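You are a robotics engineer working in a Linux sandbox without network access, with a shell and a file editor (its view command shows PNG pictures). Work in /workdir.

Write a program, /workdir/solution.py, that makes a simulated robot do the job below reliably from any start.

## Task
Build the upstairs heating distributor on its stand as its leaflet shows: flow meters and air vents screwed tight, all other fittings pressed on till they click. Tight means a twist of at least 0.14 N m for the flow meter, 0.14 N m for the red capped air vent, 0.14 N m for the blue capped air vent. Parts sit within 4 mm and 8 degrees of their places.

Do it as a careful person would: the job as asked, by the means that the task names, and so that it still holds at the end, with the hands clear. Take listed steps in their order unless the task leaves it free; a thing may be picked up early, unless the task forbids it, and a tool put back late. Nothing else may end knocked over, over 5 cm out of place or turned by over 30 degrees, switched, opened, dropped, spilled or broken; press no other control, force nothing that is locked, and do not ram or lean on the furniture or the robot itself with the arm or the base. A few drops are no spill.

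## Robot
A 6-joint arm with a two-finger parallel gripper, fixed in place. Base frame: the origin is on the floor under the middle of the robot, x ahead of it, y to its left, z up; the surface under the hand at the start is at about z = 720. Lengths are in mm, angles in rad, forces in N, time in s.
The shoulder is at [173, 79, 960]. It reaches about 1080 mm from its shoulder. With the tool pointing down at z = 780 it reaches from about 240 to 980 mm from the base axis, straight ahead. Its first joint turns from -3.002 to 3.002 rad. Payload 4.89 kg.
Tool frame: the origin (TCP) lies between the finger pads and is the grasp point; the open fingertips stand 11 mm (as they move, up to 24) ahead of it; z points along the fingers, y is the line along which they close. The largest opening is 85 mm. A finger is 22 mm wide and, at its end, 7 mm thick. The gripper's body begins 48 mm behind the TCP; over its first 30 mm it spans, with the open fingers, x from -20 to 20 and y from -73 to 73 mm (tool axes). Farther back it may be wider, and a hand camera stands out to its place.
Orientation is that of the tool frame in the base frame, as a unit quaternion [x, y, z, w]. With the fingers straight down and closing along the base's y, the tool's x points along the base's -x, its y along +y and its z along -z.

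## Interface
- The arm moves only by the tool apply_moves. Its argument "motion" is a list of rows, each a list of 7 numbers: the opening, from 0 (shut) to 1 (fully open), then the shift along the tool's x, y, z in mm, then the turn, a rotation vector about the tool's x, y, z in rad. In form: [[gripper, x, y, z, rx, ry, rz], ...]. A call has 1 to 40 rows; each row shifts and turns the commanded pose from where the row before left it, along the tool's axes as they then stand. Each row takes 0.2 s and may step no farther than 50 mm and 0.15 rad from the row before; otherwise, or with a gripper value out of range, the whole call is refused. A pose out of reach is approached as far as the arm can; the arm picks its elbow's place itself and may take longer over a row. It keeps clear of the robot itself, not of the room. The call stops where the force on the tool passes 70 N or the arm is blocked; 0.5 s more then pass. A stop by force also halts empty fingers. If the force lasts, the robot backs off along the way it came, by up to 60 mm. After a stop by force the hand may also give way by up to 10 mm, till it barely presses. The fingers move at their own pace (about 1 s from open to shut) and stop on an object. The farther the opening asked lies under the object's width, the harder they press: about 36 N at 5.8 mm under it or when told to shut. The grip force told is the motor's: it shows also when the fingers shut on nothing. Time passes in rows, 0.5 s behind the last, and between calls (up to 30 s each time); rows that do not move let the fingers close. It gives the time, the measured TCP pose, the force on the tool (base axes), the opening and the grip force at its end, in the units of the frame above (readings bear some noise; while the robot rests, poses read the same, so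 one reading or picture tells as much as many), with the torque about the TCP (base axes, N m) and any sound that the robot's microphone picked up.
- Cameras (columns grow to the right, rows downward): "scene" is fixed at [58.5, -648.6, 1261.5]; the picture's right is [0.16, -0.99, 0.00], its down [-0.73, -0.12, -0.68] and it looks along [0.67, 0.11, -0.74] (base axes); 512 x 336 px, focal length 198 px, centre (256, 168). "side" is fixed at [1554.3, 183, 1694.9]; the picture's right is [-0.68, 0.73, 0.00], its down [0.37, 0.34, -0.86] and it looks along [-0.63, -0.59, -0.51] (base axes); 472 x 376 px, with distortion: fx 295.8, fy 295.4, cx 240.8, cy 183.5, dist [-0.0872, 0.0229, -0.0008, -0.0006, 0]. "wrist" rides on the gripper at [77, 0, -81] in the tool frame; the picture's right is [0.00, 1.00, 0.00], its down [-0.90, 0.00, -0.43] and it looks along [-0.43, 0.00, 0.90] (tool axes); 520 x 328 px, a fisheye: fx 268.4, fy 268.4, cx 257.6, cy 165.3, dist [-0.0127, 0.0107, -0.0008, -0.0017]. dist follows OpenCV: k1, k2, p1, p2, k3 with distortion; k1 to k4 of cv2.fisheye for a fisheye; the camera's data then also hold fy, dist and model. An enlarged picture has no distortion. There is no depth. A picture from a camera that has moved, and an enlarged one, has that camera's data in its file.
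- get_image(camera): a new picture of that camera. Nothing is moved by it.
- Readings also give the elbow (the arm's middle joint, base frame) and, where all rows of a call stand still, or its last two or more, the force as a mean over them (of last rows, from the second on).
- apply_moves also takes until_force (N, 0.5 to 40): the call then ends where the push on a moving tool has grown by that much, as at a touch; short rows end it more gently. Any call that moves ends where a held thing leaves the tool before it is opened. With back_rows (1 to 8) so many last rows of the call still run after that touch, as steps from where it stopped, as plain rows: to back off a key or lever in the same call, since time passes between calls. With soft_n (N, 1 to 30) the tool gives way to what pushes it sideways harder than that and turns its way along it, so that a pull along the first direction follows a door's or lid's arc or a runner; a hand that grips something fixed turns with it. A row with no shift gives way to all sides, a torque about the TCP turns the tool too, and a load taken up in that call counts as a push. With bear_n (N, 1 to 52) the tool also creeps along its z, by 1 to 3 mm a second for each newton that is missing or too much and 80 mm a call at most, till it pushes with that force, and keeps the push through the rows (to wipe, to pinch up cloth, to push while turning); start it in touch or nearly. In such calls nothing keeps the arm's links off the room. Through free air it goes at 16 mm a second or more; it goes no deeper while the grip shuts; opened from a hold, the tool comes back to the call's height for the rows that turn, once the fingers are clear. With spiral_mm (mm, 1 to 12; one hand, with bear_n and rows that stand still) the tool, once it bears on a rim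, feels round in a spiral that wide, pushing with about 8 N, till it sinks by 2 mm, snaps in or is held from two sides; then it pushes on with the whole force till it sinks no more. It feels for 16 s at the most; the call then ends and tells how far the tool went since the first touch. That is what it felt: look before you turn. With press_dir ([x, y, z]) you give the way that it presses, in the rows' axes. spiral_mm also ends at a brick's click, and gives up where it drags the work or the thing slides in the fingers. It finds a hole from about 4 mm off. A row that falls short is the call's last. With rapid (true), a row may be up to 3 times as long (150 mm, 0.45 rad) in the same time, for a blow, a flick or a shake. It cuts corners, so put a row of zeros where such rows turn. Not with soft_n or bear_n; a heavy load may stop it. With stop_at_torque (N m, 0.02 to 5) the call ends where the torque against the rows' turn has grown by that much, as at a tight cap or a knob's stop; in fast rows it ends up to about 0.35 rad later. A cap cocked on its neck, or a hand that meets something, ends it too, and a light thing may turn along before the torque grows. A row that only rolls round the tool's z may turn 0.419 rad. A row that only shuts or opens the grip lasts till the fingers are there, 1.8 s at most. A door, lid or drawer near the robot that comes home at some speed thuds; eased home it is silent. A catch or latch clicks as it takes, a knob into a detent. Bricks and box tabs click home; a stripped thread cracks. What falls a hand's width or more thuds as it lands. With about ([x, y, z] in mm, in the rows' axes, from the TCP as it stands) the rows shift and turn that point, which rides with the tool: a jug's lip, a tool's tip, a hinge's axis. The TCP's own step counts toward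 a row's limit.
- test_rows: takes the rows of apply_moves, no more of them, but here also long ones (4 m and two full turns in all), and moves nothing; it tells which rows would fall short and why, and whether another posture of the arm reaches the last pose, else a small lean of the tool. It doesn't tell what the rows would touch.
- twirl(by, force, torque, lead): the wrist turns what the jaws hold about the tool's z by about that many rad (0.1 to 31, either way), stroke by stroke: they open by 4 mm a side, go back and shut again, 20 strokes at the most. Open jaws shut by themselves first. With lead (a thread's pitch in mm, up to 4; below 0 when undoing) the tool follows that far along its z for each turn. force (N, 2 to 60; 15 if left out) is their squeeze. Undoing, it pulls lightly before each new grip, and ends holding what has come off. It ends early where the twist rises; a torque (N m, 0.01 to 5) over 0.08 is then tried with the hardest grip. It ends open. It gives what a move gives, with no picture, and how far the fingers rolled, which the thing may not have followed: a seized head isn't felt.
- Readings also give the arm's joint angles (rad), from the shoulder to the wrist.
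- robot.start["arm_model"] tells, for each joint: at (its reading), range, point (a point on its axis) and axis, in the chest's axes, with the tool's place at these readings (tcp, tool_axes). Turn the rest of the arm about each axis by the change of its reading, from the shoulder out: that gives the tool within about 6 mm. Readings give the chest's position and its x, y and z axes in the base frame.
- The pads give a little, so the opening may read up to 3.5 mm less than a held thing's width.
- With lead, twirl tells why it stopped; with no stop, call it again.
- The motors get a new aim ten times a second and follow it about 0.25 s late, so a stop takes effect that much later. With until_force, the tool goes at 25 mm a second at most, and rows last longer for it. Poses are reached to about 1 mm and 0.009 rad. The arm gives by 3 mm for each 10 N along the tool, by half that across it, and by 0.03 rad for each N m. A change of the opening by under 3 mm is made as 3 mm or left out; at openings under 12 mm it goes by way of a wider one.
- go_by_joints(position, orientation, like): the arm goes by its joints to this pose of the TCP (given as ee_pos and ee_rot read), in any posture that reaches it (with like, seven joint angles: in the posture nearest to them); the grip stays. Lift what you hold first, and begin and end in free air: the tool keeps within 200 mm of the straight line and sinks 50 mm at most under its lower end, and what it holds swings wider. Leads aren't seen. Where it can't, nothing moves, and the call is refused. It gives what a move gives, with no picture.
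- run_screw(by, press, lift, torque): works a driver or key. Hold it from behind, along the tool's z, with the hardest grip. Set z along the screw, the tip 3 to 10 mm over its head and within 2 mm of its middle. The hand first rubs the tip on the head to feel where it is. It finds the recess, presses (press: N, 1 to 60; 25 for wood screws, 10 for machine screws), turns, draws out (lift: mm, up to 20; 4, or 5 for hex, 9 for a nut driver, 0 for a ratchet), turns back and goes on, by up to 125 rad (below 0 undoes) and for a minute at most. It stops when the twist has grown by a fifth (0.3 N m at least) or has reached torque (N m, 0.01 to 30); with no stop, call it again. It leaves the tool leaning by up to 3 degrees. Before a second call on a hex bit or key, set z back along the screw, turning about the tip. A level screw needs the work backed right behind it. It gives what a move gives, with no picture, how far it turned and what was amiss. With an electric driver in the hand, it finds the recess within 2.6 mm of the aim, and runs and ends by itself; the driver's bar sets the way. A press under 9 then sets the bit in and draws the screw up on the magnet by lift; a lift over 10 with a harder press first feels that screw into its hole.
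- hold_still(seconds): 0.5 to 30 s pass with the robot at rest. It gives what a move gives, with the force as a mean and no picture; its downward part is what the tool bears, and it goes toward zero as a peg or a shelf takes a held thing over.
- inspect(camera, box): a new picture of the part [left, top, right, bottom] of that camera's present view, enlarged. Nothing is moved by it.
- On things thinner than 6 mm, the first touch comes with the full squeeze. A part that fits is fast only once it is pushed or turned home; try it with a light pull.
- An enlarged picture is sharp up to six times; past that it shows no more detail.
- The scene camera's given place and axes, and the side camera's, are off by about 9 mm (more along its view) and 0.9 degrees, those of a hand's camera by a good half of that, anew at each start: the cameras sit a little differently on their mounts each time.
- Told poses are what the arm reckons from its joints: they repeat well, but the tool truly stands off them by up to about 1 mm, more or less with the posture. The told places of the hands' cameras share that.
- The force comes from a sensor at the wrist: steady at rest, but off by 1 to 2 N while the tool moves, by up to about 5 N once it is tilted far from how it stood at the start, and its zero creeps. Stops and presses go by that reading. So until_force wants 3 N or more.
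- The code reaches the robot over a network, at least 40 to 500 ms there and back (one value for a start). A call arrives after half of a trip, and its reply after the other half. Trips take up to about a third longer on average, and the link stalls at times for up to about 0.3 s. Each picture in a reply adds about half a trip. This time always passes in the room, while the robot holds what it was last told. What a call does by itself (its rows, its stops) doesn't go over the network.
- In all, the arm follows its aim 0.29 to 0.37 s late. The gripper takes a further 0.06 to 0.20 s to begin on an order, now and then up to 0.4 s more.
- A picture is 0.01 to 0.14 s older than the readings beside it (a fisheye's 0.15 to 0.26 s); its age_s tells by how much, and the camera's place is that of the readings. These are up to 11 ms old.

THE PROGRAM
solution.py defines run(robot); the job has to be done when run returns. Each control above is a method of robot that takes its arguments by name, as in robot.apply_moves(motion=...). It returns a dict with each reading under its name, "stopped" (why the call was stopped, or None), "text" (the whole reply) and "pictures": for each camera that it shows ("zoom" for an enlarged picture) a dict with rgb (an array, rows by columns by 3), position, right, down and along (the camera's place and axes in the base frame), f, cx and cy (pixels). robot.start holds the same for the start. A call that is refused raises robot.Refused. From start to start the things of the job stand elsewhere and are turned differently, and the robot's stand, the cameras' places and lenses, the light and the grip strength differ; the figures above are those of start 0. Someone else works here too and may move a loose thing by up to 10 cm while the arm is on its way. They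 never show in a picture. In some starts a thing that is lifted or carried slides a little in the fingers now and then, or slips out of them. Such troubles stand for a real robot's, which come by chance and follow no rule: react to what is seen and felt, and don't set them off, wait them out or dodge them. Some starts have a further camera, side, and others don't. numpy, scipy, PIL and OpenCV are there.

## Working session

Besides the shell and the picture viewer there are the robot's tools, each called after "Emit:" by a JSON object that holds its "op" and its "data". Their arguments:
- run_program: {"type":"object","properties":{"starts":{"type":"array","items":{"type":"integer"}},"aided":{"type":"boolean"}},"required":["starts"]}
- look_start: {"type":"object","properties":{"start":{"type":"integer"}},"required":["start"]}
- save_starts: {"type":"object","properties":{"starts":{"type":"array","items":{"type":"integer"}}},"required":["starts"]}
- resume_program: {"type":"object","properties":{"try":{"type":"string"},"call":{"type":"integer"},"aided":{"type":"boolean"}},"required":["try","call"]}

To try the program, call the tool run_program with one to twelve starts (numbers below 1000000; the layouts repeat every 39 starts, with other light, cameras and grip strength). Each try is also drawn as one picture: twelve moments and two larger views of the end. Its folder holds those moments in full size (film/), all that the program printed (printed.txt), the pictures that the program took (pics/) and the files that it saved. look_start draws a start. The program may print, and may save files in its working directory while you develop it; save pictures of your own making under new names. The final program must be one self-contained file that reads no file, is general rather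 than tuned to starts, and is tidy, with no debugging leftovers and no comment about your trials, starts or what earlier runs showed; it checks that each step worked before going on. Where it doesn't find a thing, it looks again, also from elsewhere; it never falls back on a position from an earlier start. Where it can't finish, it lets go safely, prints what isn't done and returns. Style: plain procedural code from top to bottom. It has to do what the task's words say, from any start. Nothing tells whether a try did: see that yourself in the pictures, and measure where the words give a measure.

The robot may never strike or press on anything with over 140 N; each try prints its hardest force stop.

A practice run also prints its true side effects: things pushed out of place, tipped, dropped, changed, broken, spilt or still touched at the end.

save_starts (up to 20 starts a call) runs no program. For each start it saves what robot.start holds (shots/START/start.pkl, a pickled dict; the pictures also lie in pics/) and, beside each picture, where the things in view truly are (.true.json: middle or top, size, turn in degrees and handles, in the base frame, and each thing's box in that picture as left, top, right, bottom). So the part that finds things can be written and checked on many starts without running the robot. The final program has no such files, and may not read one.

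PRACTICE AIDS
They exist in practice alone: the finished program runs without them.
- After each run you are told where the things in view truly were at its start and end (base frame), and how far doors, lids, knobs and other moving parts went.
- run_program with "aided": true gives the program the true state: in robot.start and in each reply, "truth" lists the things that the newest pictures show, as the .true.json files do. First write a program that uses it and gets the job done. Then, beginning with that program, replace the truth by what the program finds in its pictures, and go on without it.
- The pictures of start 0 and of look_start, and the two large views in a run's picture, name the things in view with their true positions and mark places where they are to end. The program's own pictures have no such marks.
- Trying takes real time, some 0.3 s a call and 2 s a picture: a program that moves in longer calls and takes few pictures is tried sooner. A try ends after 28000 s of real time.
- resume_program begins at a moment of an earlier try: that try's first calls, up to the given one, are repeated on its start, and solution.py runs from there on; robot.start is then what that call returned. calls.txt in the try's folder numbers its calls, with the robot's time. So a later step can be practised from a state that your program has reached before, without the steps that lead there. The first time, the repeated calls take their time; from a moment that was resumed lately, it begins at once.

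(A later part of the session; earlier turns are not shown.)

```bash
cd /workdir; cat src/g_work.py
```

```text
# ------------------------------------------------------------------------------------------------------ handling

THREAD_PITCH, THREAD_TURN, TIGHT = 2, 18.5, .2      # mm, rad from the first bite to the stop, N m
SHIFTS = (0, 1.5, -1.5, 3, -3)                      # where a thing is tried that doesn't go in at once
RIM = 9.5                                           # a fitting that stops higher over its seat is on the stud's rim


def take(move, view):
    """Comes down over a part, shuts the fingers on it and lifts it."""
    part, grasp = move.part, move.grasp
    S.opening, part.misses = grasp.width + grasp.spare, part.misses + 1
    travel(backed_off(part.pose @ grasp.pose, STANDOFF))
    confirm(part, [view, picture(165 if family(part.kind) == 'bar' else 130)])
    goal = part.pose @ grasp.pose
    if norm(turn_between(S.aim, goal)) > .4:
        raise RuntimeError(f'the {part.kind} is not turned as it seemed')
    sweep(backed_off(goal, STANDOFF - 10))
    if lower(goal, 7, 3) > 2.5:
        raise RuntimeError(f'a finger met something beside the {part.kind}')
    grip(grasp.width - 8)
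    if not grasp.width - 4.5 < S.width < grasp.width + 2.5:
        grip(max(S.width + 8, grasp.width + grasp.spare))
        refute(part)
        raise RuntimeError(f'the fingers did not shut on the {part.kind} as they should')
    missed = (inv(S.tool) @ goal)[:3, 3]
    S.held, S.hold = part, frame(missed[0], 0, missed[2]) @ inv(grasp.held)
    back_off(STANDOFF)
    part.misses = 0


def let_go(pose):
    """Opens the fingers, leaves the load at a pose and rises."""
    S.held.pose, S.held = pose, None
    grip(S.width + 10)
    back_off(STANDOFF)


def bring(goal):
    """Carries the load over a pose and tells where the tool has to go to put it there."""
    travel(backed_off(goal @ inv(S.hold), 45 if family(S.held.kind) == 'bar' else 30))
    S.heard = ''
    return goal @ inv(S.hold)


def set_down(pose):
    """Puts the load down on the table."""
    goal = bring(pose)
    if lower(goal, 4, 6, 5) > 7 and lower(goal, 8, 6, 5) > 7 and pose is not S.held.pose:
        S.clutter = np.maximum(S.clutter, height_map(solids_of(SHAPES[S.held.kind], pose)))
        raise RuntimeError(f'something lies where the {S.held.kind} was to go')
    let_go(pose)


def hop_down(goal, force, beyond, hop=7):
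    """Lifts the load a little, moves it over a goal close by and lowers it there. Tells how far above it ends."""
    if height_over(goal) < 25:
        sweep(backed_off(goal, height_over(goal) + hop))
    return lower(goal, force, 12, beyond)


def feel_along(goal, way, rim):
    """Lowers the load gently, and while it stops on a rim, again a little to either side. Ends at the deepest goal."""
    heights = []
    for shift in SHIFTS:
        heights.append(hop_down(frame(*shift * way) @ goal, 10, 8))
        if heights[-1] < rim:
            break
    deepest = frame(*SHIFTS[np.argmin(heights)] * way) @ goal
    if min(heights) < heights[-1]:
        hop_down(deepest, 10, 8)
    return deepest


def lay_in(bar):
    """Lowers a bar into its cradles, feeling along where a collar catches on one of them."""
    seat = next(seat_pose(seat) for seat in SEATS if seat[0] == bar.kind)
    feel_along(bring(seat), seat[:3, 0], 3.5)
    let_go(seat)
    bar.fitted = measure_bar(bar, seat)
    if not bar.fitted:
        raise RuntimeError(f'the {bar.kind} does not lie right in its cradles')


def push(part, stroke):
    """Pushes a fitting along the table. It then has to be found again."""
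    travel(backed_off(stroke.start, STANDOFF))
    if lower(stroke.start, 6, 6) < 3:
        expected = frame(*stroke.length * stroke.way) @ part.pose
        S.clutter = np.maximum(S.clutter, height_map(solids_of(SHAPES[part.kind], expected)))
        part.pose, part.last_seen = None, middle(part) + stroke.length * stroke.way
        follow(frame(*np.outer(stroke.way, np.arange(3, stroke.length + 16, 3))) @ stroke.start, until_force=6)
        sweep(frame(*-8 * stroke.way) @ S.aim)
    back_off(STANDOFF)


def nudge(part):
    """Pushes a fitting with the shut fingertips to where it can be taken. Tells whether there was a way."""
    part.misses = 0
    stroke = family(part.kind) != 'bar' and finger_stroke(part)
    if not stroke or stroke.cost == np.inf:
        return False
    grip(0)
    push(part, stroke)
    return True


def clicked():
    return max(S.heard.rfind('snap'), S.heard.rfind('click')) > S.heard.rfind('pop')


def find_stud(goal):
    """Lowers the load onto its stud, feeling round if it stops on the rim. Gives the tool's goal as it was felt."""
    if lower(goal, 10, 15, 3) < RIM or clicked():
        return goal
    follow(np.array([S.aim] * 3), bear_n=10, spiral_mm=5, press_dir=(-UP @ S.aim[:3, :3]).tolist())
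    if height_over(goal) > RIM + 1 and not clicked():
        raise RuntimeError(f'the {S.held.kind} did not find its stud')
    return backed_off(S.tool, -height_over(goal))


def push_home(part, seat):
    """Pushes with the shut fingertips on the top of a fitting that sits on its seat."""
    top = placed(seat, [(0, 0, 16 if family(part.kind) == 'handle' else 2 * MIDDLE[part.kind][2])])[0]
    goal = frame(*top - S.aim[:3, 3]) @ S.aim @ frame(z=-finger_reach(0))
    grip(0)
    sweep(backed_off(goal, 20))
    lower(goal, 38, 8, 18)
    back_off(STANDOFF)


def press_on(part, seat):
    """Presses the load onto its seat till it clicks; with the fingertips if it slides in the grip first.

    A clip has no stud to guide it: it is felt over its cradle, and pressed at several places along the bar.
    """
    clip, goal = part.kind == 'clip', bring(seat)
    goal = feel_along(goal, seat[:3, 1], 7.5) if clip else find_stud(goal)
    for shift in SHIFTS if clip else [0]:
        if not clicked():
            hop_down(frame(*shift * seat[:3, 0]) @ goal, 26, 11, 7 if clip else 3)
    if height_over(goal) > 7 and not clicked():
        raise RuntimeError(f'the {part.kind} does not go down on its seat')
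    let_go(seat)
    if not clicked():
        push_home(part, seat)
    part.fitted = clicked()
    if not part.fitted:
        raise RuntimeError(f'the {part.kind} did not click')


def twirl(by):
    """Turns the fitting on its thread. Tells whether the twist has grown till it is tight."""
    note(S.robot.twirl(by=by, force=15, torque=TIGHT, lead=THREAD_PITCH * np.sign(by)))
    S.opening = S.width
    return 'torque asked for' in (S.reply['stopped'] or '')


def screw_on(part, seat):
    """Sets the load on its thread and turns it till it is tight. One that binds early is turned back off."""
    goal, wide = find_stud(bring(seat)), S.width + 10
    S.held, part.pose, rolled = None, seat, 0
    for by in (3, 31, 31):
        tight = twirl(by)
        rolled += S.reply['fingers rolled']
        if tight:
            break
        S.opening = max(S.width, wide)
        height = goal[2, 3] + max(THREAD_TURN - rolled, 0) * THREAD_PITCH / (2 * np.pi)
        move_freely(np.array([S.aim, backed_off(S.aim, height - S.aim[2, 3])]))
    part.fitted = tight and rolled > .6 * THREAD_TURN
    if tight and not part.fitted:
        twirl(-rolled - 2)
        grip(wide)
    back_off(STANDOFF)
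    if not part.fitted:
        raise RuntimeError(f'the {part.kind} did not screw down')


def carry_out(move, view):
    kind = family(move.part.kind)
    take(move, view)
    if not move.final:
        set_down(move.goal)
        if kind == 'bar':       # it rolls as it is let go
            move.part.pose, move.part.last_seen = None, middle(move.part)
    elif kind == 'bar':
        lay_in(move.part)
    elif kind in SCREWED:
        screw_on(move.part, move.goal)
    else:
        press_on(move.part, move.goal)


def move_part(part, seat, move):
    """Looks at a part, plans its move anew from what is seen, and makes it. Tells whether there was a way.

    One that has escaped the fingers again and again is pushed elsewhere instead.
    """
    view = recheck(part, part.pose @ move.grasp.pose if move else None)
    if not view or (part.misses > 2 and nudge(part)):
        return True
    move = plan(part, seat)
    if move:
        carry_out(move, view)
    return bool(move)


def recover():
    """Gets the hand empty and clear after a setback.

    A bar that it holds goes on the stand, and a fitting back where it was; if that keeps failing, straight down.
    """
    back_off(STANDOFF)
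    if hindered():          # the elbow rises as the hand comes up and in
        follow(in_steps(posture_of(S.aim) + np.outer((0, 1), (0, -60, 100, 0, 0, 0)), 47, .14))
    if S.held and S.upsets > 2:
        lower(backed_off(S.aim, TOP - S.aim[2, 3]), 5, 30)
        let_go(S.tool @ S.hold)
    elif S.held and family(S.held.kind) == 'bar' and abs(S.hold[1, 1]) > .9:
        lay_in(S.held)
    elif S.held:
        set_down(S.held.pose)
    S.upsets = 0


def mislaid():
    """The parts that have gone from where they were last seen and haven't been looked for yet."""
    return [part for part in S.parts if part.pose is None and part.last_seen is not None]


def make_room(part, radius):
    """Moves the nearest loose fitting round a part away. Tells whether there was one that could be moved."""
    others = sorted(loose_parts(), key=lambda other: norm(middle(other) - middle(part)))[1:]
    for other in [other for other in others if norm(middle(other) - middle(part)) < radius]:
        move = plan(other)
        if move and move_part(other, None, move):
            return True
    return False


def work_on(part, seat, move):
    """Makes a part's next move or, if the fingers can't get at it, makes way for that."""
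    if not (move_part(part, seat, move) or make_room(part, 130) or nudge(part)):
        raise RuntimeError(f'the fingers find no way to the {part.kind}')


def advance(seat):
    """Does the next thing that it takes to fill a seat."""
    kind, pose = seat[0], seat_pose(seat)
    loose = [part for part in loose_parts() if part.kind == kind]
    if mislaid() or not loose:
        search((mislaid() + [part for part in S.parts if part.kind == kind and part.pose is None])[0])
        return
    options = [(part, plan(part, pose)) for part in loose]
    part, move = min(options, key=lambda option: option[1].cost if option[1] else np.inf)
    work_on(part, pose, move)


def draw_in():
    """Does the next thing that it takes to get all fittings near, by hand or with the return bar as a rake."""
    bar = S.parts[1]
    if mislaid() or not bar.fitted:
        advance(SEATS[1])
        return
    far = sorted(filter(lies_far, loose_parts()), key=lambda part: distance_out(middle(part)))
    for part in far:
        move = plan_fetching(part)
        if move and move_part(part, None, move):
            return
    if not recheck(far[0], None) or plan_fetching(far[0]):
        return
    move = plan_raking(bar, far[0])
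    if (move is None or move.cost > 12) and make_room(far[0], 170):
        return
    move = move or next(filter(None, (plan_raking(bar, part) for part in far[1:])), None)
    if move is None:
        raise RuntimeError(f'the {far[0].kind} is out of reach')
    bar.fitted = False
    view = recheck(bar, bar.pose @ move.grasp.pose)
    if view:
        take(move, view)
        for part in far:
            map_room(part)
            stroke = bar_stroke(part, S.hold)
            if stroke.cost < max(move.cost + 2, 13):
                push(part, stroke)
        lay_in(bar)


def persist(action, done, attempts):
    """Repeats an action till it is done, recovering from each setback. Tells whether it got done."""
    for _ in range(attempts):
        try:
            if S.upsets:
                recover()
            if done():
                return True
            action()
        except (RuntimeError, S.robot.Refused) as setback:
            print(f'Setback: {setback}.')
            S.upsets += 1
            S.setbacks.append(S.heading_for)
    return done()


def clear_site():
    """Moves the loose fittings away that the distributor would hem in."""
    for part in loose_parts():
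        persist(lambda: search(mislaid()[0]) if mislaid() else work_on(part, None, plan(part)),
                lambda: not mislaid() and (part.pose is None or not hemmed_in(part)), 6)


def fill_seat(seat):
    return persist(lambda: advance(seat), lambda: is_filled(seat), 14)


def assemble():
    """Goes through the leaflet's steps, and tells whether all got done. No step is begun before the last is whole."""
    for step in STEPS:
        clear_site()
        left_over = [seat for seat in step if not fill_seat(seat)]
        if not all(map(fill_seat, left_over)):
            return False
        if step is STEPS[0]:
            persist(draw_in, lambda: S.parts[1].fitted and not mislaid() and not any(map(lies_far, loose_parts())), 32)
            if not fill_seat(SEATS[1]):
                return False
    return True


def run(robot):
    S.robot, S.held, S.opening, S.heard, S.upsets, S.setbacks = robot, None, 85, '', 0, []
    S.tint, S.mount_fix, S.refuted, S.surveyed = None, np.eye(4), [], False
    S.parts = [SimpleNamespace(kind=kind, pose=None, last_seen=None, fitted=False, misses=0) for kind, _, _ in SEATS]
    note(robot.start)
    S.heading_for = S.tool
    done = persist(survey, lambda: S.surveyed, 3) and assemble()
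    persist(rise, lambda: S.aim[2, 3] > TOP + 400, 5)
    if not done:
        print('Not done. Still to be put on:', ', '.join(part.kind for part in S.parts if not part.fitted))
```

```bash
cd /workdir; cat src/c_vision.py
```

```text
# -------------------------------------------------------------------------------------------------------- vision

EDGE = 5            # a millimetre of matching outline counts as much as this many square millimetres of paint

# The pitches at which each family can come to rest, the most usual first, and the paints that give the kinds away.
PITCHES = {'clip': (0, np.pi / 2, np.pi), 'vent': (np.pi / 2, 0), 'meter': (np.pi / 2, 0, 102 * DEG),
           'actuator': (np.pi / 2, 0, np.pi), 'handle': (np.pi / 2, 0, np.pi), 'dial': (0, np.pi / 2, np.pi, 64 * DEG)}
SEED_PAINTS = {RED: ('meter', 'red vent', 'red handle'), BLUE: ('blue vent', 'blue handle'), BLACK: ('clip',),
               WHITE: ('actuator', 'red dial', 'blue dial')}


def new_view(picture):
    """A picture with its camera, its paints and the hand's pose and opening at the time."""
    told = np.eye(4)
    told[:3, :3] = Rotation.from_matrix(np.c_[picture['right'], picture['down'], picture['along']]).as_matrix()
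    told[:3, 3] = picture['position']
    lens = np.array([[picture['f'], 0, picture['cx'] - .5], [0, picture['f'], picture['cy'] - .5], [0, 0, 1]])
    rgb = np.ascontiguousarray(picture['rgb'], np.uint8)
    paints = paints_of(rgb, picture['f'] / max(told[2, 3] - TOP, 100))
    return SimpleNamespace(rgb=rgb, told=told, lens=lens, paints=paints, tool=S.tool, width=S.width)


def paints_of(rgb, scale):
    """How much each pixel looks like each paint, from 0 to 100, judged against the green of the table near it."""
    smooth = cv2.GaussianBlur(rgb.astype(np.float32), (0, 0), .8)
    r, g, b = np.log(smooth + 6).transpose(2, 0, 1)
    green, warm = 2 * g - r - b, r - b
    glare = ramp(smooth[..., 0], 225, 240) * ramp(r - g, -.01, .01)
    greenish = (green > .14) & (green < .55) & (g > 3.7) & (glare < .5)
    if S.tint is None:      # the table is the coolest of all that is greenish
        S.tint = [.25, np.quantile(np.append(warm[greenish], .15), .3), 5]
    table = greenish & (abs(warm - S.tint[1]) < .12)
    if table.mean() > .08:
        S.tint = [np.median(value[table]) for value in (green, warm, g)]
    window = (int(80 * scale),) * 2
    level = (cv2.blur(g * table, window) + .02 * S.tint[2]) / (cv2.blur(table.astype(np.float32), window) + .02)
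    red = ramp(-green, .05, .22) * ramp(r - g, .06, .14)
    green, light = green / S.tint[0], g - level
    bright = np.maximum(ramp(light, .25, .4), glare)
    faded = S.tint[1] * (1 - bright)        # a colour cast fades where the picture is bright
    warm = warm - warm.clip(np.minimum(faded, S.tint[1]), np.maximum(faded, S.tint[1]))
    plain = (1 - ramp(abs(warm), .13, .26)) * (1 - red)
    neutral = plain * (1 - ramp(green - .15 * ramp(-light, .1, .4), .35, .7))
    dark = (1 - ramp(light, -1.05, -.7)) * (1 - ramp(abs(warm), .25, .45))
    paints = np.zeros(g.shape + (8,), np.float32)
    paints[..., GREEN] = (plain - neutral) * (1 - dark) * (1 - bright)
    paints[..., RED] = red
    paints[..., BLUE] = ramp(-warm, .16, .36)
    paints[..., BRASS] = np.maximum(ramp(warm, .13, .26), glare * ramp(warm, -.04, .04)) * (1 - red)
    paints[..., WHITE] = np.maximum(neutral * (.6 * ramp(light, -.7, -.3) + .4 * ramp(light, 0, .2)), plain * bright)
    paints[..., GREY] = neutral * ramp(light, -1.2, -.8) * (1 - .6 * ramp(light, 0, .2))
    paints[..., BLACK] = np.maximum(neutral * (1 - .45 * ramp(light, -.35, -.1) - .55 * ramp(light, -.08, .1)), dark)
    paints[..., ANY] = .5 - .5 * paints[..., GREEN]
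    return (100 * paints).astype(np.int8)


def camera(view):
    return view.told @ S.mount_fix


def pixels(view, points):
    seen = placed(inv(camera(view)), points) @ view.lens.T
    return seen[..., :2] / np.maximum(seen[..., 2:], 1)


def rays(view, uv):
    return unit(np.c_[uv, np.ones(len(uv))] @ inv(view.lens).T @ camera(view)[:3, :3].T)


def outline(view, solids, grow=0):
    """Which pixels of a view the solids cover."""
    mask = np.zeros(view.rgb.shape[:2], np.uint8)
    for corners, _ in solids:
        fill(mask, pixels(view, corners), 1)
    return cv2.dilate(mask, np.ones((2 * grow + 1, 2 * grow + 1), np.uint8)) > 0


def hand_outline(view):
    return outline(view, solids_of(hand_shape(view.width), view.tool), int(view.lens[0, 0] / 90))


def sample(view, image, points):
    """An image's values at the pixels where a view sees the points (rows by columns by 3); 0 outside."""
    uv = pixels(view, points).astype(np.float32)
    return cv2.remap(image.astype(np.float32), uv[..., 0], uv[..., 1], cv2.INTER_LINEAR)


def edges_of(rgb, scale):
    """How much of an edge lies between each pixel and its neighbour below, and its neighbour to the right."""
    blur = max(.6, scale / 3)
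    smooth = cv2.GaussianBlur(np.log(rgb + np.float32(25)), (0, 0), blur)
    down, right = (norm(np.diff(smooth, axis=axis, append=smooth.take([-1], axis)), axis=2) for axis in (0, 1))
    slope = np.hypot(down, right) + 1e-6
    strength = slope / (slope + .2 / (blur + .6)) - .2
    return strength * down / slope, strength * right / slope


def off_ground(view):
    """Which pixels of a view look past the table's edge, or at something large that stands on it."""
    plane = (view.lens @ (inv(camera(view)) @ S.map_pose)[:3])[:, [0, 1, 3]] * (CELL, CELL, 1)
    return cv2.warpPerspective(S.ground.astype(np.uint8), plane, view.rgb.shape[1::-1]) == 0


def evidence(view, shape, pose, others, margin):
    """The part of a view around a shape: its edges, and each pixel's gain if a paint covers what is expected there."""
    corners = placed(pose, np.vstack([corners for corners, _ in shape]))
    eye = camera(view)[:3, 3]
    scale = view.lens[0, 0] / norm(corners.mean(0) - eye)
    uv = pixels(view, corners)
    size = np.array(view.rgb.shape[1::-1])
    low = np.clip(uv.min(0) - margin * scale, 0, size - 2).astype(int)
    high = np.clip(uv.max(0) + margin * scale, low + 2, size).astype(int)
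    window = np.s_[low[1]:high[1], low[0]:high[0]]
    ground, floor = np.full(view.rgb.shape[:2], GREEN, np.uint8), corners[:, 2].min() + 13
    for solid, paint in sorted(others, key=top_of):
        if solid[:, 2].max() < floor:
            fill(ground, pixels(view, solid), paint)
    ground = ground[window][..., None]
    paints = view.paints[window].astype(np.int16)
    expected = np.take_along_axis(paints, ground, 2)
    gain = np.zeros(paints.shape[:2] + (9,), np.int16)
    gain[..., :ANY] = paints[..., :ANY] - expected - (100 - expected - paints[..., :ANY]).clip(0) // 4
    gain[..., ANY] = ((50 - 1.5 * expected) * (ground == GREEN))[..., 0]
    if shape is SHAPES['actuator']:     # its small blue spot tells best which way it points
        gain[..., BLUE] = 5 * (paints[..., BLUE] - 35)
    if others:
        unknown = off_ground(view)[window] & (ground[..., 0] == GREEN)
        gain[unknown, WHITE:], paints[unknown] = 0, 0
    shown = ~(hand_outline(view) | outline(view, [solid for solid in others if top_of(solid) > floor], 1))[window]
    own = sorted({paint for _, paint in shape} - {ANY, GREY})
    return SimpleNamespace(gain=(gain * shown[..., None]).ravel(), shown=shown,
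                           cells=np.arange(0, gain.size, 9).reshape(shown.shape),
                           edges=[edge * shown for edge in edges_of(view.rgb[window], scale)],
                           alike=(paints * (np.arange(8) != ground))[..., own].max(-1),
                           eye=eye, lens=view.lens @ inv(camera(view))[:3], low=low, scale=scale)


def drawing(patch, shape, pose):
    """The paints that a shape would show in a patch of a view; 8 where it doesn't reach."""
    image = np.full(patch.cells.shape, 8, np.uint8)
    lens, eye = patch.lens @ pose, (patch.eye - pose[:3, 3]) @ pose[:3, 2]
    for corners, paint in sorted(shape, key=lambda solid: -abs(solid[0][0, 2] + solid[0][-1, 2] - 2 * eye)):
        seen = corners @ lens[:, :3].T + lens[:, 3]
        fill(image, seen[:, :2] / seen[:, 2:] - patch.low, paint)
    return image


def score(patches, shape, pose):
    """How well a shape's paints and edges match the patches, in square millimetres."""
    total = 0
    for patch in patches:
        image = drawing(patch, shape, pose)
        down, right = patch.edges
        edges = down[:-1][image[1:] != image[:-1]].sum() + right[:, :-1][image[:, 1:] != image[:, :-1]].sum()
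        total += patch.gain.take(patch.cells + image).sum() / 100 / patch.scale ** 2 + EDGE * edges / patch.scale
    return total


def quality(patches, shape, pose):
    """How well a shape explains the views: inside its outline and round it, where its paints must end; up to 1 each."""
    inside, around, area = [np.zeros(1)], [np.zeros(1)], 0
    for patch in patches:
        image = drawing(patch, shape, pose)
        gap = cv2.distanceTransform((image == 8).astype(np.uint8), cv2.DIST_L2, 3) / patch.scale
        inside.append(patch.gain.take(patch.cells + image)[(image < ANY) & patch.shown])
        around.append(100 - patch.alike[(gap > 2) & (gap < 6) & patch.shown])
        area += (image < ANY).sum()
    inside, around = np.concatenate(inside), np.concatenate(around)
    return inside.sum() / max(len(inside), area / 2) / 100, around.mean() / 100


def fit(patches, shape, pose, step, finest, free=(0, 1, 5), axes=np.eye(3)):
    """Shifts (0, 1, 2) and turns (3, 4, 5) a shape along and about the axes till it matches the patches best."""
    corners = np.vstack([corners for corners, _ in shape])
    centre, lever = (corners.min(0) + corners.max(0)) / 2, np.ptp(corners, axis=0).max() / 3
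    best = score(patches, shape, pose)
    for _ in range(60):
        moved = False
        for way, sign in product(free, (1, -1)):
            trial = pose.copy()
            if way < 3:
                trial[:3, 3] += sign * step * axes[:, way]
            else:
                trial[:3, :3] = Rotation.from_rotvec(sign * step / lever * axes[:, way - 3]).as_matrix() @ pose[:3, :3]
                trial[:3, 3] += (pose - trial)[:3, :3] @ centre
            value = score(patches, shape, trial)
            if value > best:
                best, pose, moved = value, trial, True
        if not moved:
            step /= 2
            if step < finest:
                break
    return pose, best


def crossing(a, b, uv_a, uv_b):
    """Where the rays through matching pixels of two views come closest, and by how much they miss each other."""
    eye_a, eye_b, ray_a, ray_b = camera(a)[:3, 3], camera(b)[:3, 3], rays(a, uv_a), rays(b, uv_b)
    across = np.cross(ray_a, ray_b)
    square = (across ** 2).sum(1) + 1e-9
    along = (np.cross(eye_b - eye_a, ray_b) * across).sum(1) / square
    return eye_a + ray_a * along[:, None], across @ (eye_b - eye_a) / np.sqrt(square)


def calibrate(views):
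    """Finds how the camera sits on the wrist: rays to the same feature must meet, on the table if it lies there."""
    sift = cv2.SIFT_create(900, contrastThreshold=.012, enable_precise_upscale=True)
    features = [sift.detectAndCompute(cv2.cvtColor(view.rgb, cv2.COLOR_RGB2GRAY), np.uint8(~hand_outline(view)))
                for view in views]
    pairs = []
    for (a, (spots_a, looks_a)), (b, (spots_b, looks_b)) in combinations(zip(views, features), 2):
        if min(len(spots_a), len(spots_b)) < 20 or not 60 < norm((a.told - b.told)[:3, 3]) < 420:
            continue
        matches = [m for m, n in cv2.BFMatcher().knnMatch(looks_a, looks_b, k=2) if m.distance < .7 * n.distance]
        if len(matches) >= 12:
            uv_a = np.array([spots_a[m.queryIdx].pt for m in matches])
            uv_b = np.array([spots_b[m.trainIdx].pt for m in matches])
            points, miss = crossing(a, b, uv_a, uv_b)
            good = (abs(miss) < 25) & (points[:, 2] > TOP - 70) & (points[:, 2] < TOP + 280)
            pairs.append((a, b, uv_a[good], uv_b[good]))

    if not pairs:
        return np.inf

    def misses(fix, levelling):
        S.mount_fix = frame(*fix)
        points, miss = map(np.concatenate, zip(*[crossing(*pair) for pair in pairs]))
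        height = points[:, 2] - TOP
        return np.r_[miss, levelling * np.where(height < 6, height, height - 12.2).clip(-5, 5)]

    fix = np.zeros(6)
    for width, levelling in ((3, 0), (1, 0), (.4, .15)):
        fix = least_squares(misses, fix, loss='cauchy', f_scale=width, x_scale=[1, 1, 1, .003, .003, .003],
                            args=(levelling,), ftol=1e-5).x
    return np.median(abs(np.split(misses(fix, 0), 2)[0]))


def blobs(mask):
    """Middle, direction, length and width of each patch of a map."""
    count, labels = cv2.connectedComponents(mask.astype(np.uint8))
    found = []
    for label in range(1, count):
        points = np.argwhere(labels == label)[:, ::-1] * CELL
        if len(points) > 8:
            spread, axes = np.linalg.eigh(np.cov(points.T))
            found.append((points.mean(0), axes[:, 1], *np.sqrt(12 * spread[::-1].clip(0))))
    return found


def plane_under(view):
    """A grid of points under a view, at the height of the stand's board."""
    x, y = np.meshgrid(*camera(view)[:2, 3, None] + np.arange(-750, 750, CELL))
    return np.dstack([x, y, np.full(x.shape, TOP + 12)])


def spot_stand(view):
    """The stand's rough pose from its red and its blue label, or None."""
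    plane = plane_under(view)
    labels = []
    for paint in (RED, BLUE):
        mask = cv2.morphologyEx((sample(view, view.paints[..., paint], plane) > 25).astype(np.uint8),
                                cv2.MORPH_CLOSE, np.ones((7, 7), np.uint8))
        labels.append([(centre + plane[0, 0, :2], way) for centre, way, length, width in blobs(mask)
                       if 45 < length < 100 and width < 32])
    best, stand = .35, None
    for (red, red_way), (blue, blue_way) in product(*labels):
        across = unit(red - blue)
        if abs(norm(red - blue) - 83) < 12 and abs(across @ red_way) + abs(across @ blue_way) < .4:
            pose = frame(*(red - 12 * across), TOP, np.arctan2(-across[0], across[1]))
            patches = [evidence(view, STAND, pose, [], 30)]
            pose = fit(patches, STAND, pose, 4, 1)[0]
            if quality(patches, STAND, pose)[0] > best:
                best, stand = quality(patches, STAND, pose)[0], pose
    return stand


def fit_bar(kind, pose, views, free):
    """A bar's pose, and how well it matches: by the rings and studs of its ports, or by all of it if it has rolled."""
    rolled = abs(pose[2, 1]) > ROLLED
    marks = bar_as_seen(kind, pose) if rolled else SHAPES[kind][:8]
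    patches = [evidence(view, marks, pose, [], 16) for view in views]
    pose = fit(patches, marks, pose, 2, .05, free, levelled(pose)[:3, :3])[0]
    return pose, quality(patches, marks, pose)[0]


def bar_guesses(kind, views):
    """Rough poses of a bar: upright by its row of four rings, 50 mm apart at their true height; rolled by a stripe."""
    upright, rolled = [], []
    for view, height in product(views, (46, 70, 95, 120)):
        mask = sample(view, view.paints[..., SHAPES[kind][0][1]], S.grid + height * UP) > 40
        found = blobs(cv2.morphologyEx(mask.astype(np.uint8), cv2.MORPH_CLOSE, np.ones((5, 5), np.uint8)))
        rings = np.array([centre for centre, _, length, _ in found if 14 < length < 42]).reshape(-1, 2)
        for a, b in combinations(rings, 2):
            if abs(norm(a - b) - 150) < 7 and all(norm(rings - c, axis=1).min() < 8 for c in np.linspace(a, b, 4)):
                upright += [frame(*(a + b) / 2, height - 34, np.arctan2(*(b - a)[::-1]) + half) for half in (0, np.pi)]
        for centre, way, length, width in blobs(mask):
            if abs(length - 185) < 25 and width < 22:
                rolled += [frame(*centre, height - 8, np.arctan2(*way[::-1]) + half, 0, side * roll * DEG)
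                           @ frame(0, -16 * side, -16) for half, side, roll in product((0, np.pi), (1, -1), (67, 113))]
    return [[S.map_pose @ pose for pose in poses] for poses in (upright, rolled) if poses]


def spot_bar(kind, views):
    """A loose bar's pose, or None."""
    found = [(.17, None)]
    for guesses in bar_guesses(kind, views):
        near = best_views(views, np.median([placed(pose, [(0, 0, 30)])[0] for pose in guesses], 0), 4)
        if not near:
            continue
        patches = [evidence(view, SHAPES[kind], frame(*guesses[0][:3, 3]), [], 260) for view in near]
        guesses = sorted(guesses, key=lambda guess: -score(patches, bar_as_seen(kind, guess), guess))[:4]
        pose = max((fit(patches, bar_as_seen(kind, guess), guess, 4, 1, range(6), levelled(guess)[:3, :3])
                    for guess in guesses), key=lambda fitted: fitted[1])[0]
        free, match = fit_bar(kind, pose, near, range(6))
        found.append((match, free))
        if abs(pose[2, 1]) < ROLLED:
            level, match = fit_bar(kind, levelled(pose), near, (0, 1, 2, 5))
            found.append((match + .1 * (match > .17), level))
        if max(match for match, _ in found) > .17:
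            break
    return max(found, key=lambda entry: entry[0])[1]


def best_views(views, point, count):
    """The views that show a point most closely and steeply, clear of the hand and of the picture's edges."""
    ranked = []
    for view in views:
        ray = camera(view)[:3, 3] - point
        uv = pixels(view, point + 35 * np.array([[0, 0, 0], [1, 0, 0], [-1, 0, 0], [0, 1, 0], [0, -1, 0]])).astype(int)
        if (uv >= 0).all() and (uv < view.rgb.shape[1::-1]).all() and not hand_outline(view)[uv[:, 1], uv[:, 0]].any():
            line = point + np.linspace(.2, .8, 25)[:, None] * ray
            if (line[:, 2] - TOP > S.clutter[cells_of(line)]).all():
                ranked.append((unit(ray)[2] ** 3 * np.sqrt(view.lens[0, 0] / norm(ray)), len(ranked), view))
    return [view for _, _, view in sorted(ranked, reverse=True)[:count]]


def stereo_points(a, b):
    """The surface points that two neighbouring views agree on."""
    eye_a, eye_b = camera(a), camera(b)
    baseline, right = norm((eye_b - eye_a)[:3, 3]), unit((eye_b - eye_a)[:3, 3])
    down = unit(np.cross((eye_a + eye_b)[:3, 2], right))
    axes = np.c_[right, down, np.cross(right, down)]
    lens = np.array([[330, 0, 540], [0, 330, 330], [0, 0, 1.]])
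    images = [cv2.warpPerspective(view.rgb * ~hand_outline(view)[..., None],
                                  lens @ axes.T @ eye[:3, :3] @ inv(view.lens), (880, 660))
              for view, eye in ((a, eye_a), (b, eye_b))]
    matcher = cv2.StereoSGBM_create(0, 16 * int(baseline / 9.6 + 1), 5, P1=600, P2=3200, disp12MaxDiff=1,
                                    preFilterCap=31, uniquenessRatio=12, speckleWindowSize=200, speckleRange=2,
                                    mode=cv2.STEREO_SGBM_MODE_SGBM_3WAY)
    shift = matcher.compute(*images) / 16
    v, u = np.nonzero((shift > 20) & (cv2.erode(images[0].max(2), np.ones((7, 7), np.uint8)) > 0))
    depth = 330 * baseline / shift[v, u]
    return eye_a[:3, 3] + (np.c_[u, v, np.ones(len(u))] @ inv(lens).T * depth[:, None]) @ axes.T


def bare_table(view, points):
    """For each point (rows by columns by 3), whether the view sees the table's green through it."""
    return sample(view, cv2.erode(((view.paints[..., GREEN] > 75) & ~hand_outline(view)).astype(np.uint8),
                                  np.ones((2, 2), np.uint8)), points) > .99


def map_clutter(views):
    """Maps the height of all that stands on the table, and where the table is bare."""
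    heights = [np.zeros(S.grid.shape[:2], np.float32)] * 2
    for a, b in zip(views, views[1:]):
        if 50 < norm((a.told - b.told)[:3, 3]) < 190 and norm(turn_between(a.told, b.told)) < .7:
            points = stereo_points(a, b)
            points = points[(points[:, 2] > TOP + 6) & (points[:, 2] < TOP + 330)]
            points = np.resize(points, (len(points) // 100 + 1, 100, 3))
            points = points[sum(bare_table(view, points) for view in views) == 0]
            heights.append(np.zeros_like(heights[0]))
            np.maximum.at(heights[-1], cells_of(points), points[:, 2] - TOP)
    near = [cv2.dilate(height, np.ones((3, 3), np.uint8)) for height in heights]
    agreed = [height * (sum((abs(other - height) < 6 + height / 15) & (other > 0) for other in near) >= 2)
              for height in heights]
    S.clutter = cv2.morphologyEx(np.max(agreed, 0), cv2.MORPH_CLOSE, np.ones((3, 3), np.uint8))
    tall = cv2.morphologyEx(S.clutter * (S.clutter > 70), cv2.MORPH_CLOSE, np.ones((13, 13), np.uint8))
    S.bare = sum(bare_table(view, S.grid) for view in views) >= 1
    S.bare = cv2.morphologyEx(S.bare.astype(np.uint8), cv2.MORPH_CLOSE, np.ones((3, 3), np.uint8)) > 0
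    patches = cv2.connectedComponents(cv2.erode(S.bare.astype(np.uint8), np.ones((5, 5), np.uint8)))[1]
    table = np.zeros(S.bare.shape, np.uint8)
    fill(table, np.argwhere((patches > 0) & (np.bincount(patches.ravel())[patches] > 1500))[:, ::-1], 1)
    S.table = table > 0
    S.bare &= S.table
    S.ground = S.table & (cv2.morphologyEx(S.bare.astype(np.uint8), cv2.MORPH_CLOSE, np.ones((33, 33), np.uint8)) > 0)
    S.clutter = np.max([S.clutter, tall, np.float32(25) * (S.table & ~S.bare)], 0)
    S.clutter[(gap_to(height_map(solids_of(STAND, S.stand)) > 0) < 10) & (S.clutter < 110)] = 0
    S.clutter[distance_out(S.grid) < 215] = 0


def map_leaflets():
    """Maps each steep flat slope in the clutter as a whole board, from its foot to its top edge."""
    count, labels = cv2.connectedComponents(((S.clutter > 70) & S.table).astype(np.uint8))
    cells = np.dstack([*np.indices(labels.shape), np.ones(labels.shape)])
    for tall in (labels == label for label in range(1, count) if (labels == label).sum() > 500):
        plane = least_squares(lambda plane: cells[tall] @ plane - S.clutter[tall], (0, 0, 150), loss='soft_l1').x
        slope, along = (cells @ plane).astype(np.float32), cells @ (-plane[1], plane[0], 0)
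        flat = tall & (abs(slope - S.clutter) < 8)
        if flat.sum() > .5 * tall.sum() and norm(plane[:2]) > CELL:
            ends, top = np.quantile(along[flat], (.001, .999)), np.quantile(slope[flat], .998)
            board = (along == along.clip(*ends)) & (slope == slope.clip(0, top))
            S.clutter[board] = S.leaflets[board] = slope[board]
            S.ground[board] = S.bare[board] = False


def seeds(views, paint):
    """Points over the table where the views show a lump of a paint, with bare table near it and nothing known on it."""
    total, weight, green = np.zeros((3,) + S.grid.shape[:2], np.float32)
    plane = np.dstack([S.grid[..., :2], level_under(S.grid) + 20])
    solids = known_solids()[1:]
    for view in views:
        shown = ~hand_outline(view) & ~outline(view, solids)
        trust = sample(view, shown, plane) * unit(camera(view)[:3, 3] - plane)[..., 2] ** 16
        total += trust * sample(view, view.paints[..., paint], plane)
        green += trust * sample(view, np.maximum(view.paints[..., GREEN], view.paints[..., BRASS]), plane)
        weight += trust
    lumps = cv2.GaussianBlur(total / (weight + 1e-4), (0, 0), 6 / CELL)
    peaks = (lumps > 20) & (lumps == cv2.dilate(lumps, np.ones((11, 11), np.uint8))) & (S.clutter < 70)
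    peaks &= (cv2.blur(green, (33, 33)) > 25 * cv2.blur(weight, (33, 33))) & (gap_to(S.table) < 15)
    peaks &= norm(plane - S.stand[:3, 3], axis=-1) < 680
    return plane[peaks]


def anchor_of(kind):
    """The middle of the paint by which a kind is spotted, in its own axes."""
    paint = next(paint for paint, kinds in SEED_PAINTS.items() if kind in kinds)
    return next(corners.mean(0) for corners, own in SHAPES[kind] if own == paint)


def match_part(kind, seed, views, others, likely=None):
    """The resting pose of a kind that fits the views best near a seed. A likely pitch wins a close contest."""
    shape, pitches = SHAPES[kind], PITCHES[family(kind)]
    likely = pitches[0] if likely is None else likely
    level = level_under([seed])[0]
    patches = [evidence(view, shape, resting(kind, *seed[:2], 0, 0, level), others, 40) for view in views]
    fits = []
    for pitch in pitches:
        spins = 1 if pitch % np.pi == 0 and family(kind) not in ('clip', 'handle') else 16
        guesses = resting(kind, 0, 0, np.arange(spins) * np.pi / 8, pitch, level)
        guesses[:, :2, 3] += seed[:2] - placed(guesses, [anchor_of(kind)])[:, 0, :2]
        usual = abs(pitch - likely) < .1
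        for alike in np.array_split(guesses, min(spins, 4 if usual else 2)):
            pose, value = fit(patches, shape, max(alike, key=lambda guess: score(patches, shape, guess)), 3, .7)
            fits.append((value * (1 if usual else .9), len(fits), pose))
    pose, value = fit(patches, shape, max(fits)[2], .7, .12)
    (inside, around), value = quality(patches, shape, pose), value / len(views)
    remote = ramp(norm((pose - S.stand)[:3, 3]), 450, 650)
    trust = (min(value / 1300, 1) + inside + 4 * around - 2 - remote) * (inside > .2) * (around > .7)
    return SimpleNamespace(kind=kind, pose=pose, score=value, trust=trust, views=len(views), quality=(inside, around))


def match_on_seat(part, seat, views):
    """The pose that fits the views best for a fitting that stands on or over a seat, and how well it fits."""
    shape = SHAPES[part.kind]
    patches = [evidence(view, shape, seat, known_solids(part), 20) for view in views]
    pose = fit(patches, shape, seat @ frame(z=3), 2, .2, (0, 1, 2))[0]
    return pose, quality(patches, shape, pose)[0] * (norm((pose - seat)[:2, 3]) < 6)


def along_needle(kind, pose, views):
    """A part's pose; that of an upright dial is turned so that its x runs along its red needle."""
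    if family(kind) != 'dial' or pose[2, 2] < .9:
        return pose
    turns, radii = np.meshgrid(np.arange(360) * DEG, np.arange(4, 12))
    face = placed(pose, np.dstack([radii * np.cos(turns), radii * np.sin(turns), np.full(radii.shape, 28)]))
    red = sum(sample(view, (view.rgb[..., 0] + 9.) / (view.rgb[..., 1] + 9.), face) for view in views).sum(0)
    return pose @ frame(yaw=np.convolve(np.tile(red, 3), np.hanning(15), 'same')[360:720].argmax() * DEG)


def spot_fittings(views, wary):
    """Gives poses to the missing fittings that the views show. Wary, it asks more where a close look has found none."""
    missing = [part for part in S.parts if part.pose is None]
    others, found = known_solids(), []
    for paint, kinds in SEED_PAINTS.items():
        kinds = [kind for kind in kinds if any(part.kind == kind for part in missing)]
        for seed in seeds(views, paint) if kinds else []:
            near = best_views(views, seed, 3)
            found += [match_part(kind, seed, near, others) for kind in kinds if near]
    distinct, beside_tall = [], gap_to(S.clutter > 150) < 15
    for match in sorted(found, key=lambda match: -match.score):
        doubt = .3 * sum(norm(middle(match) - place) < 25 for place in S.refuted)
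        if (match.trust > 2.5 + wary * doubt and not beside_tall[cells_of(middle(match))]
                and all(norm(middle(match) - middle(other)) > 22 for other in distinct)):
            match.trust -= doubt + .4 * (match.views == 1)
            distinct.append(match)
    for match in sorted(distinct, key=lambda match: -match.trust):
        for part in missing:
            if part.kind == match.kind and part.pose is None:
                part.pose = match.pose
                break
    return [middle(match) for match in distinct if not any(part.pose is match.pose for part in missing)]
```

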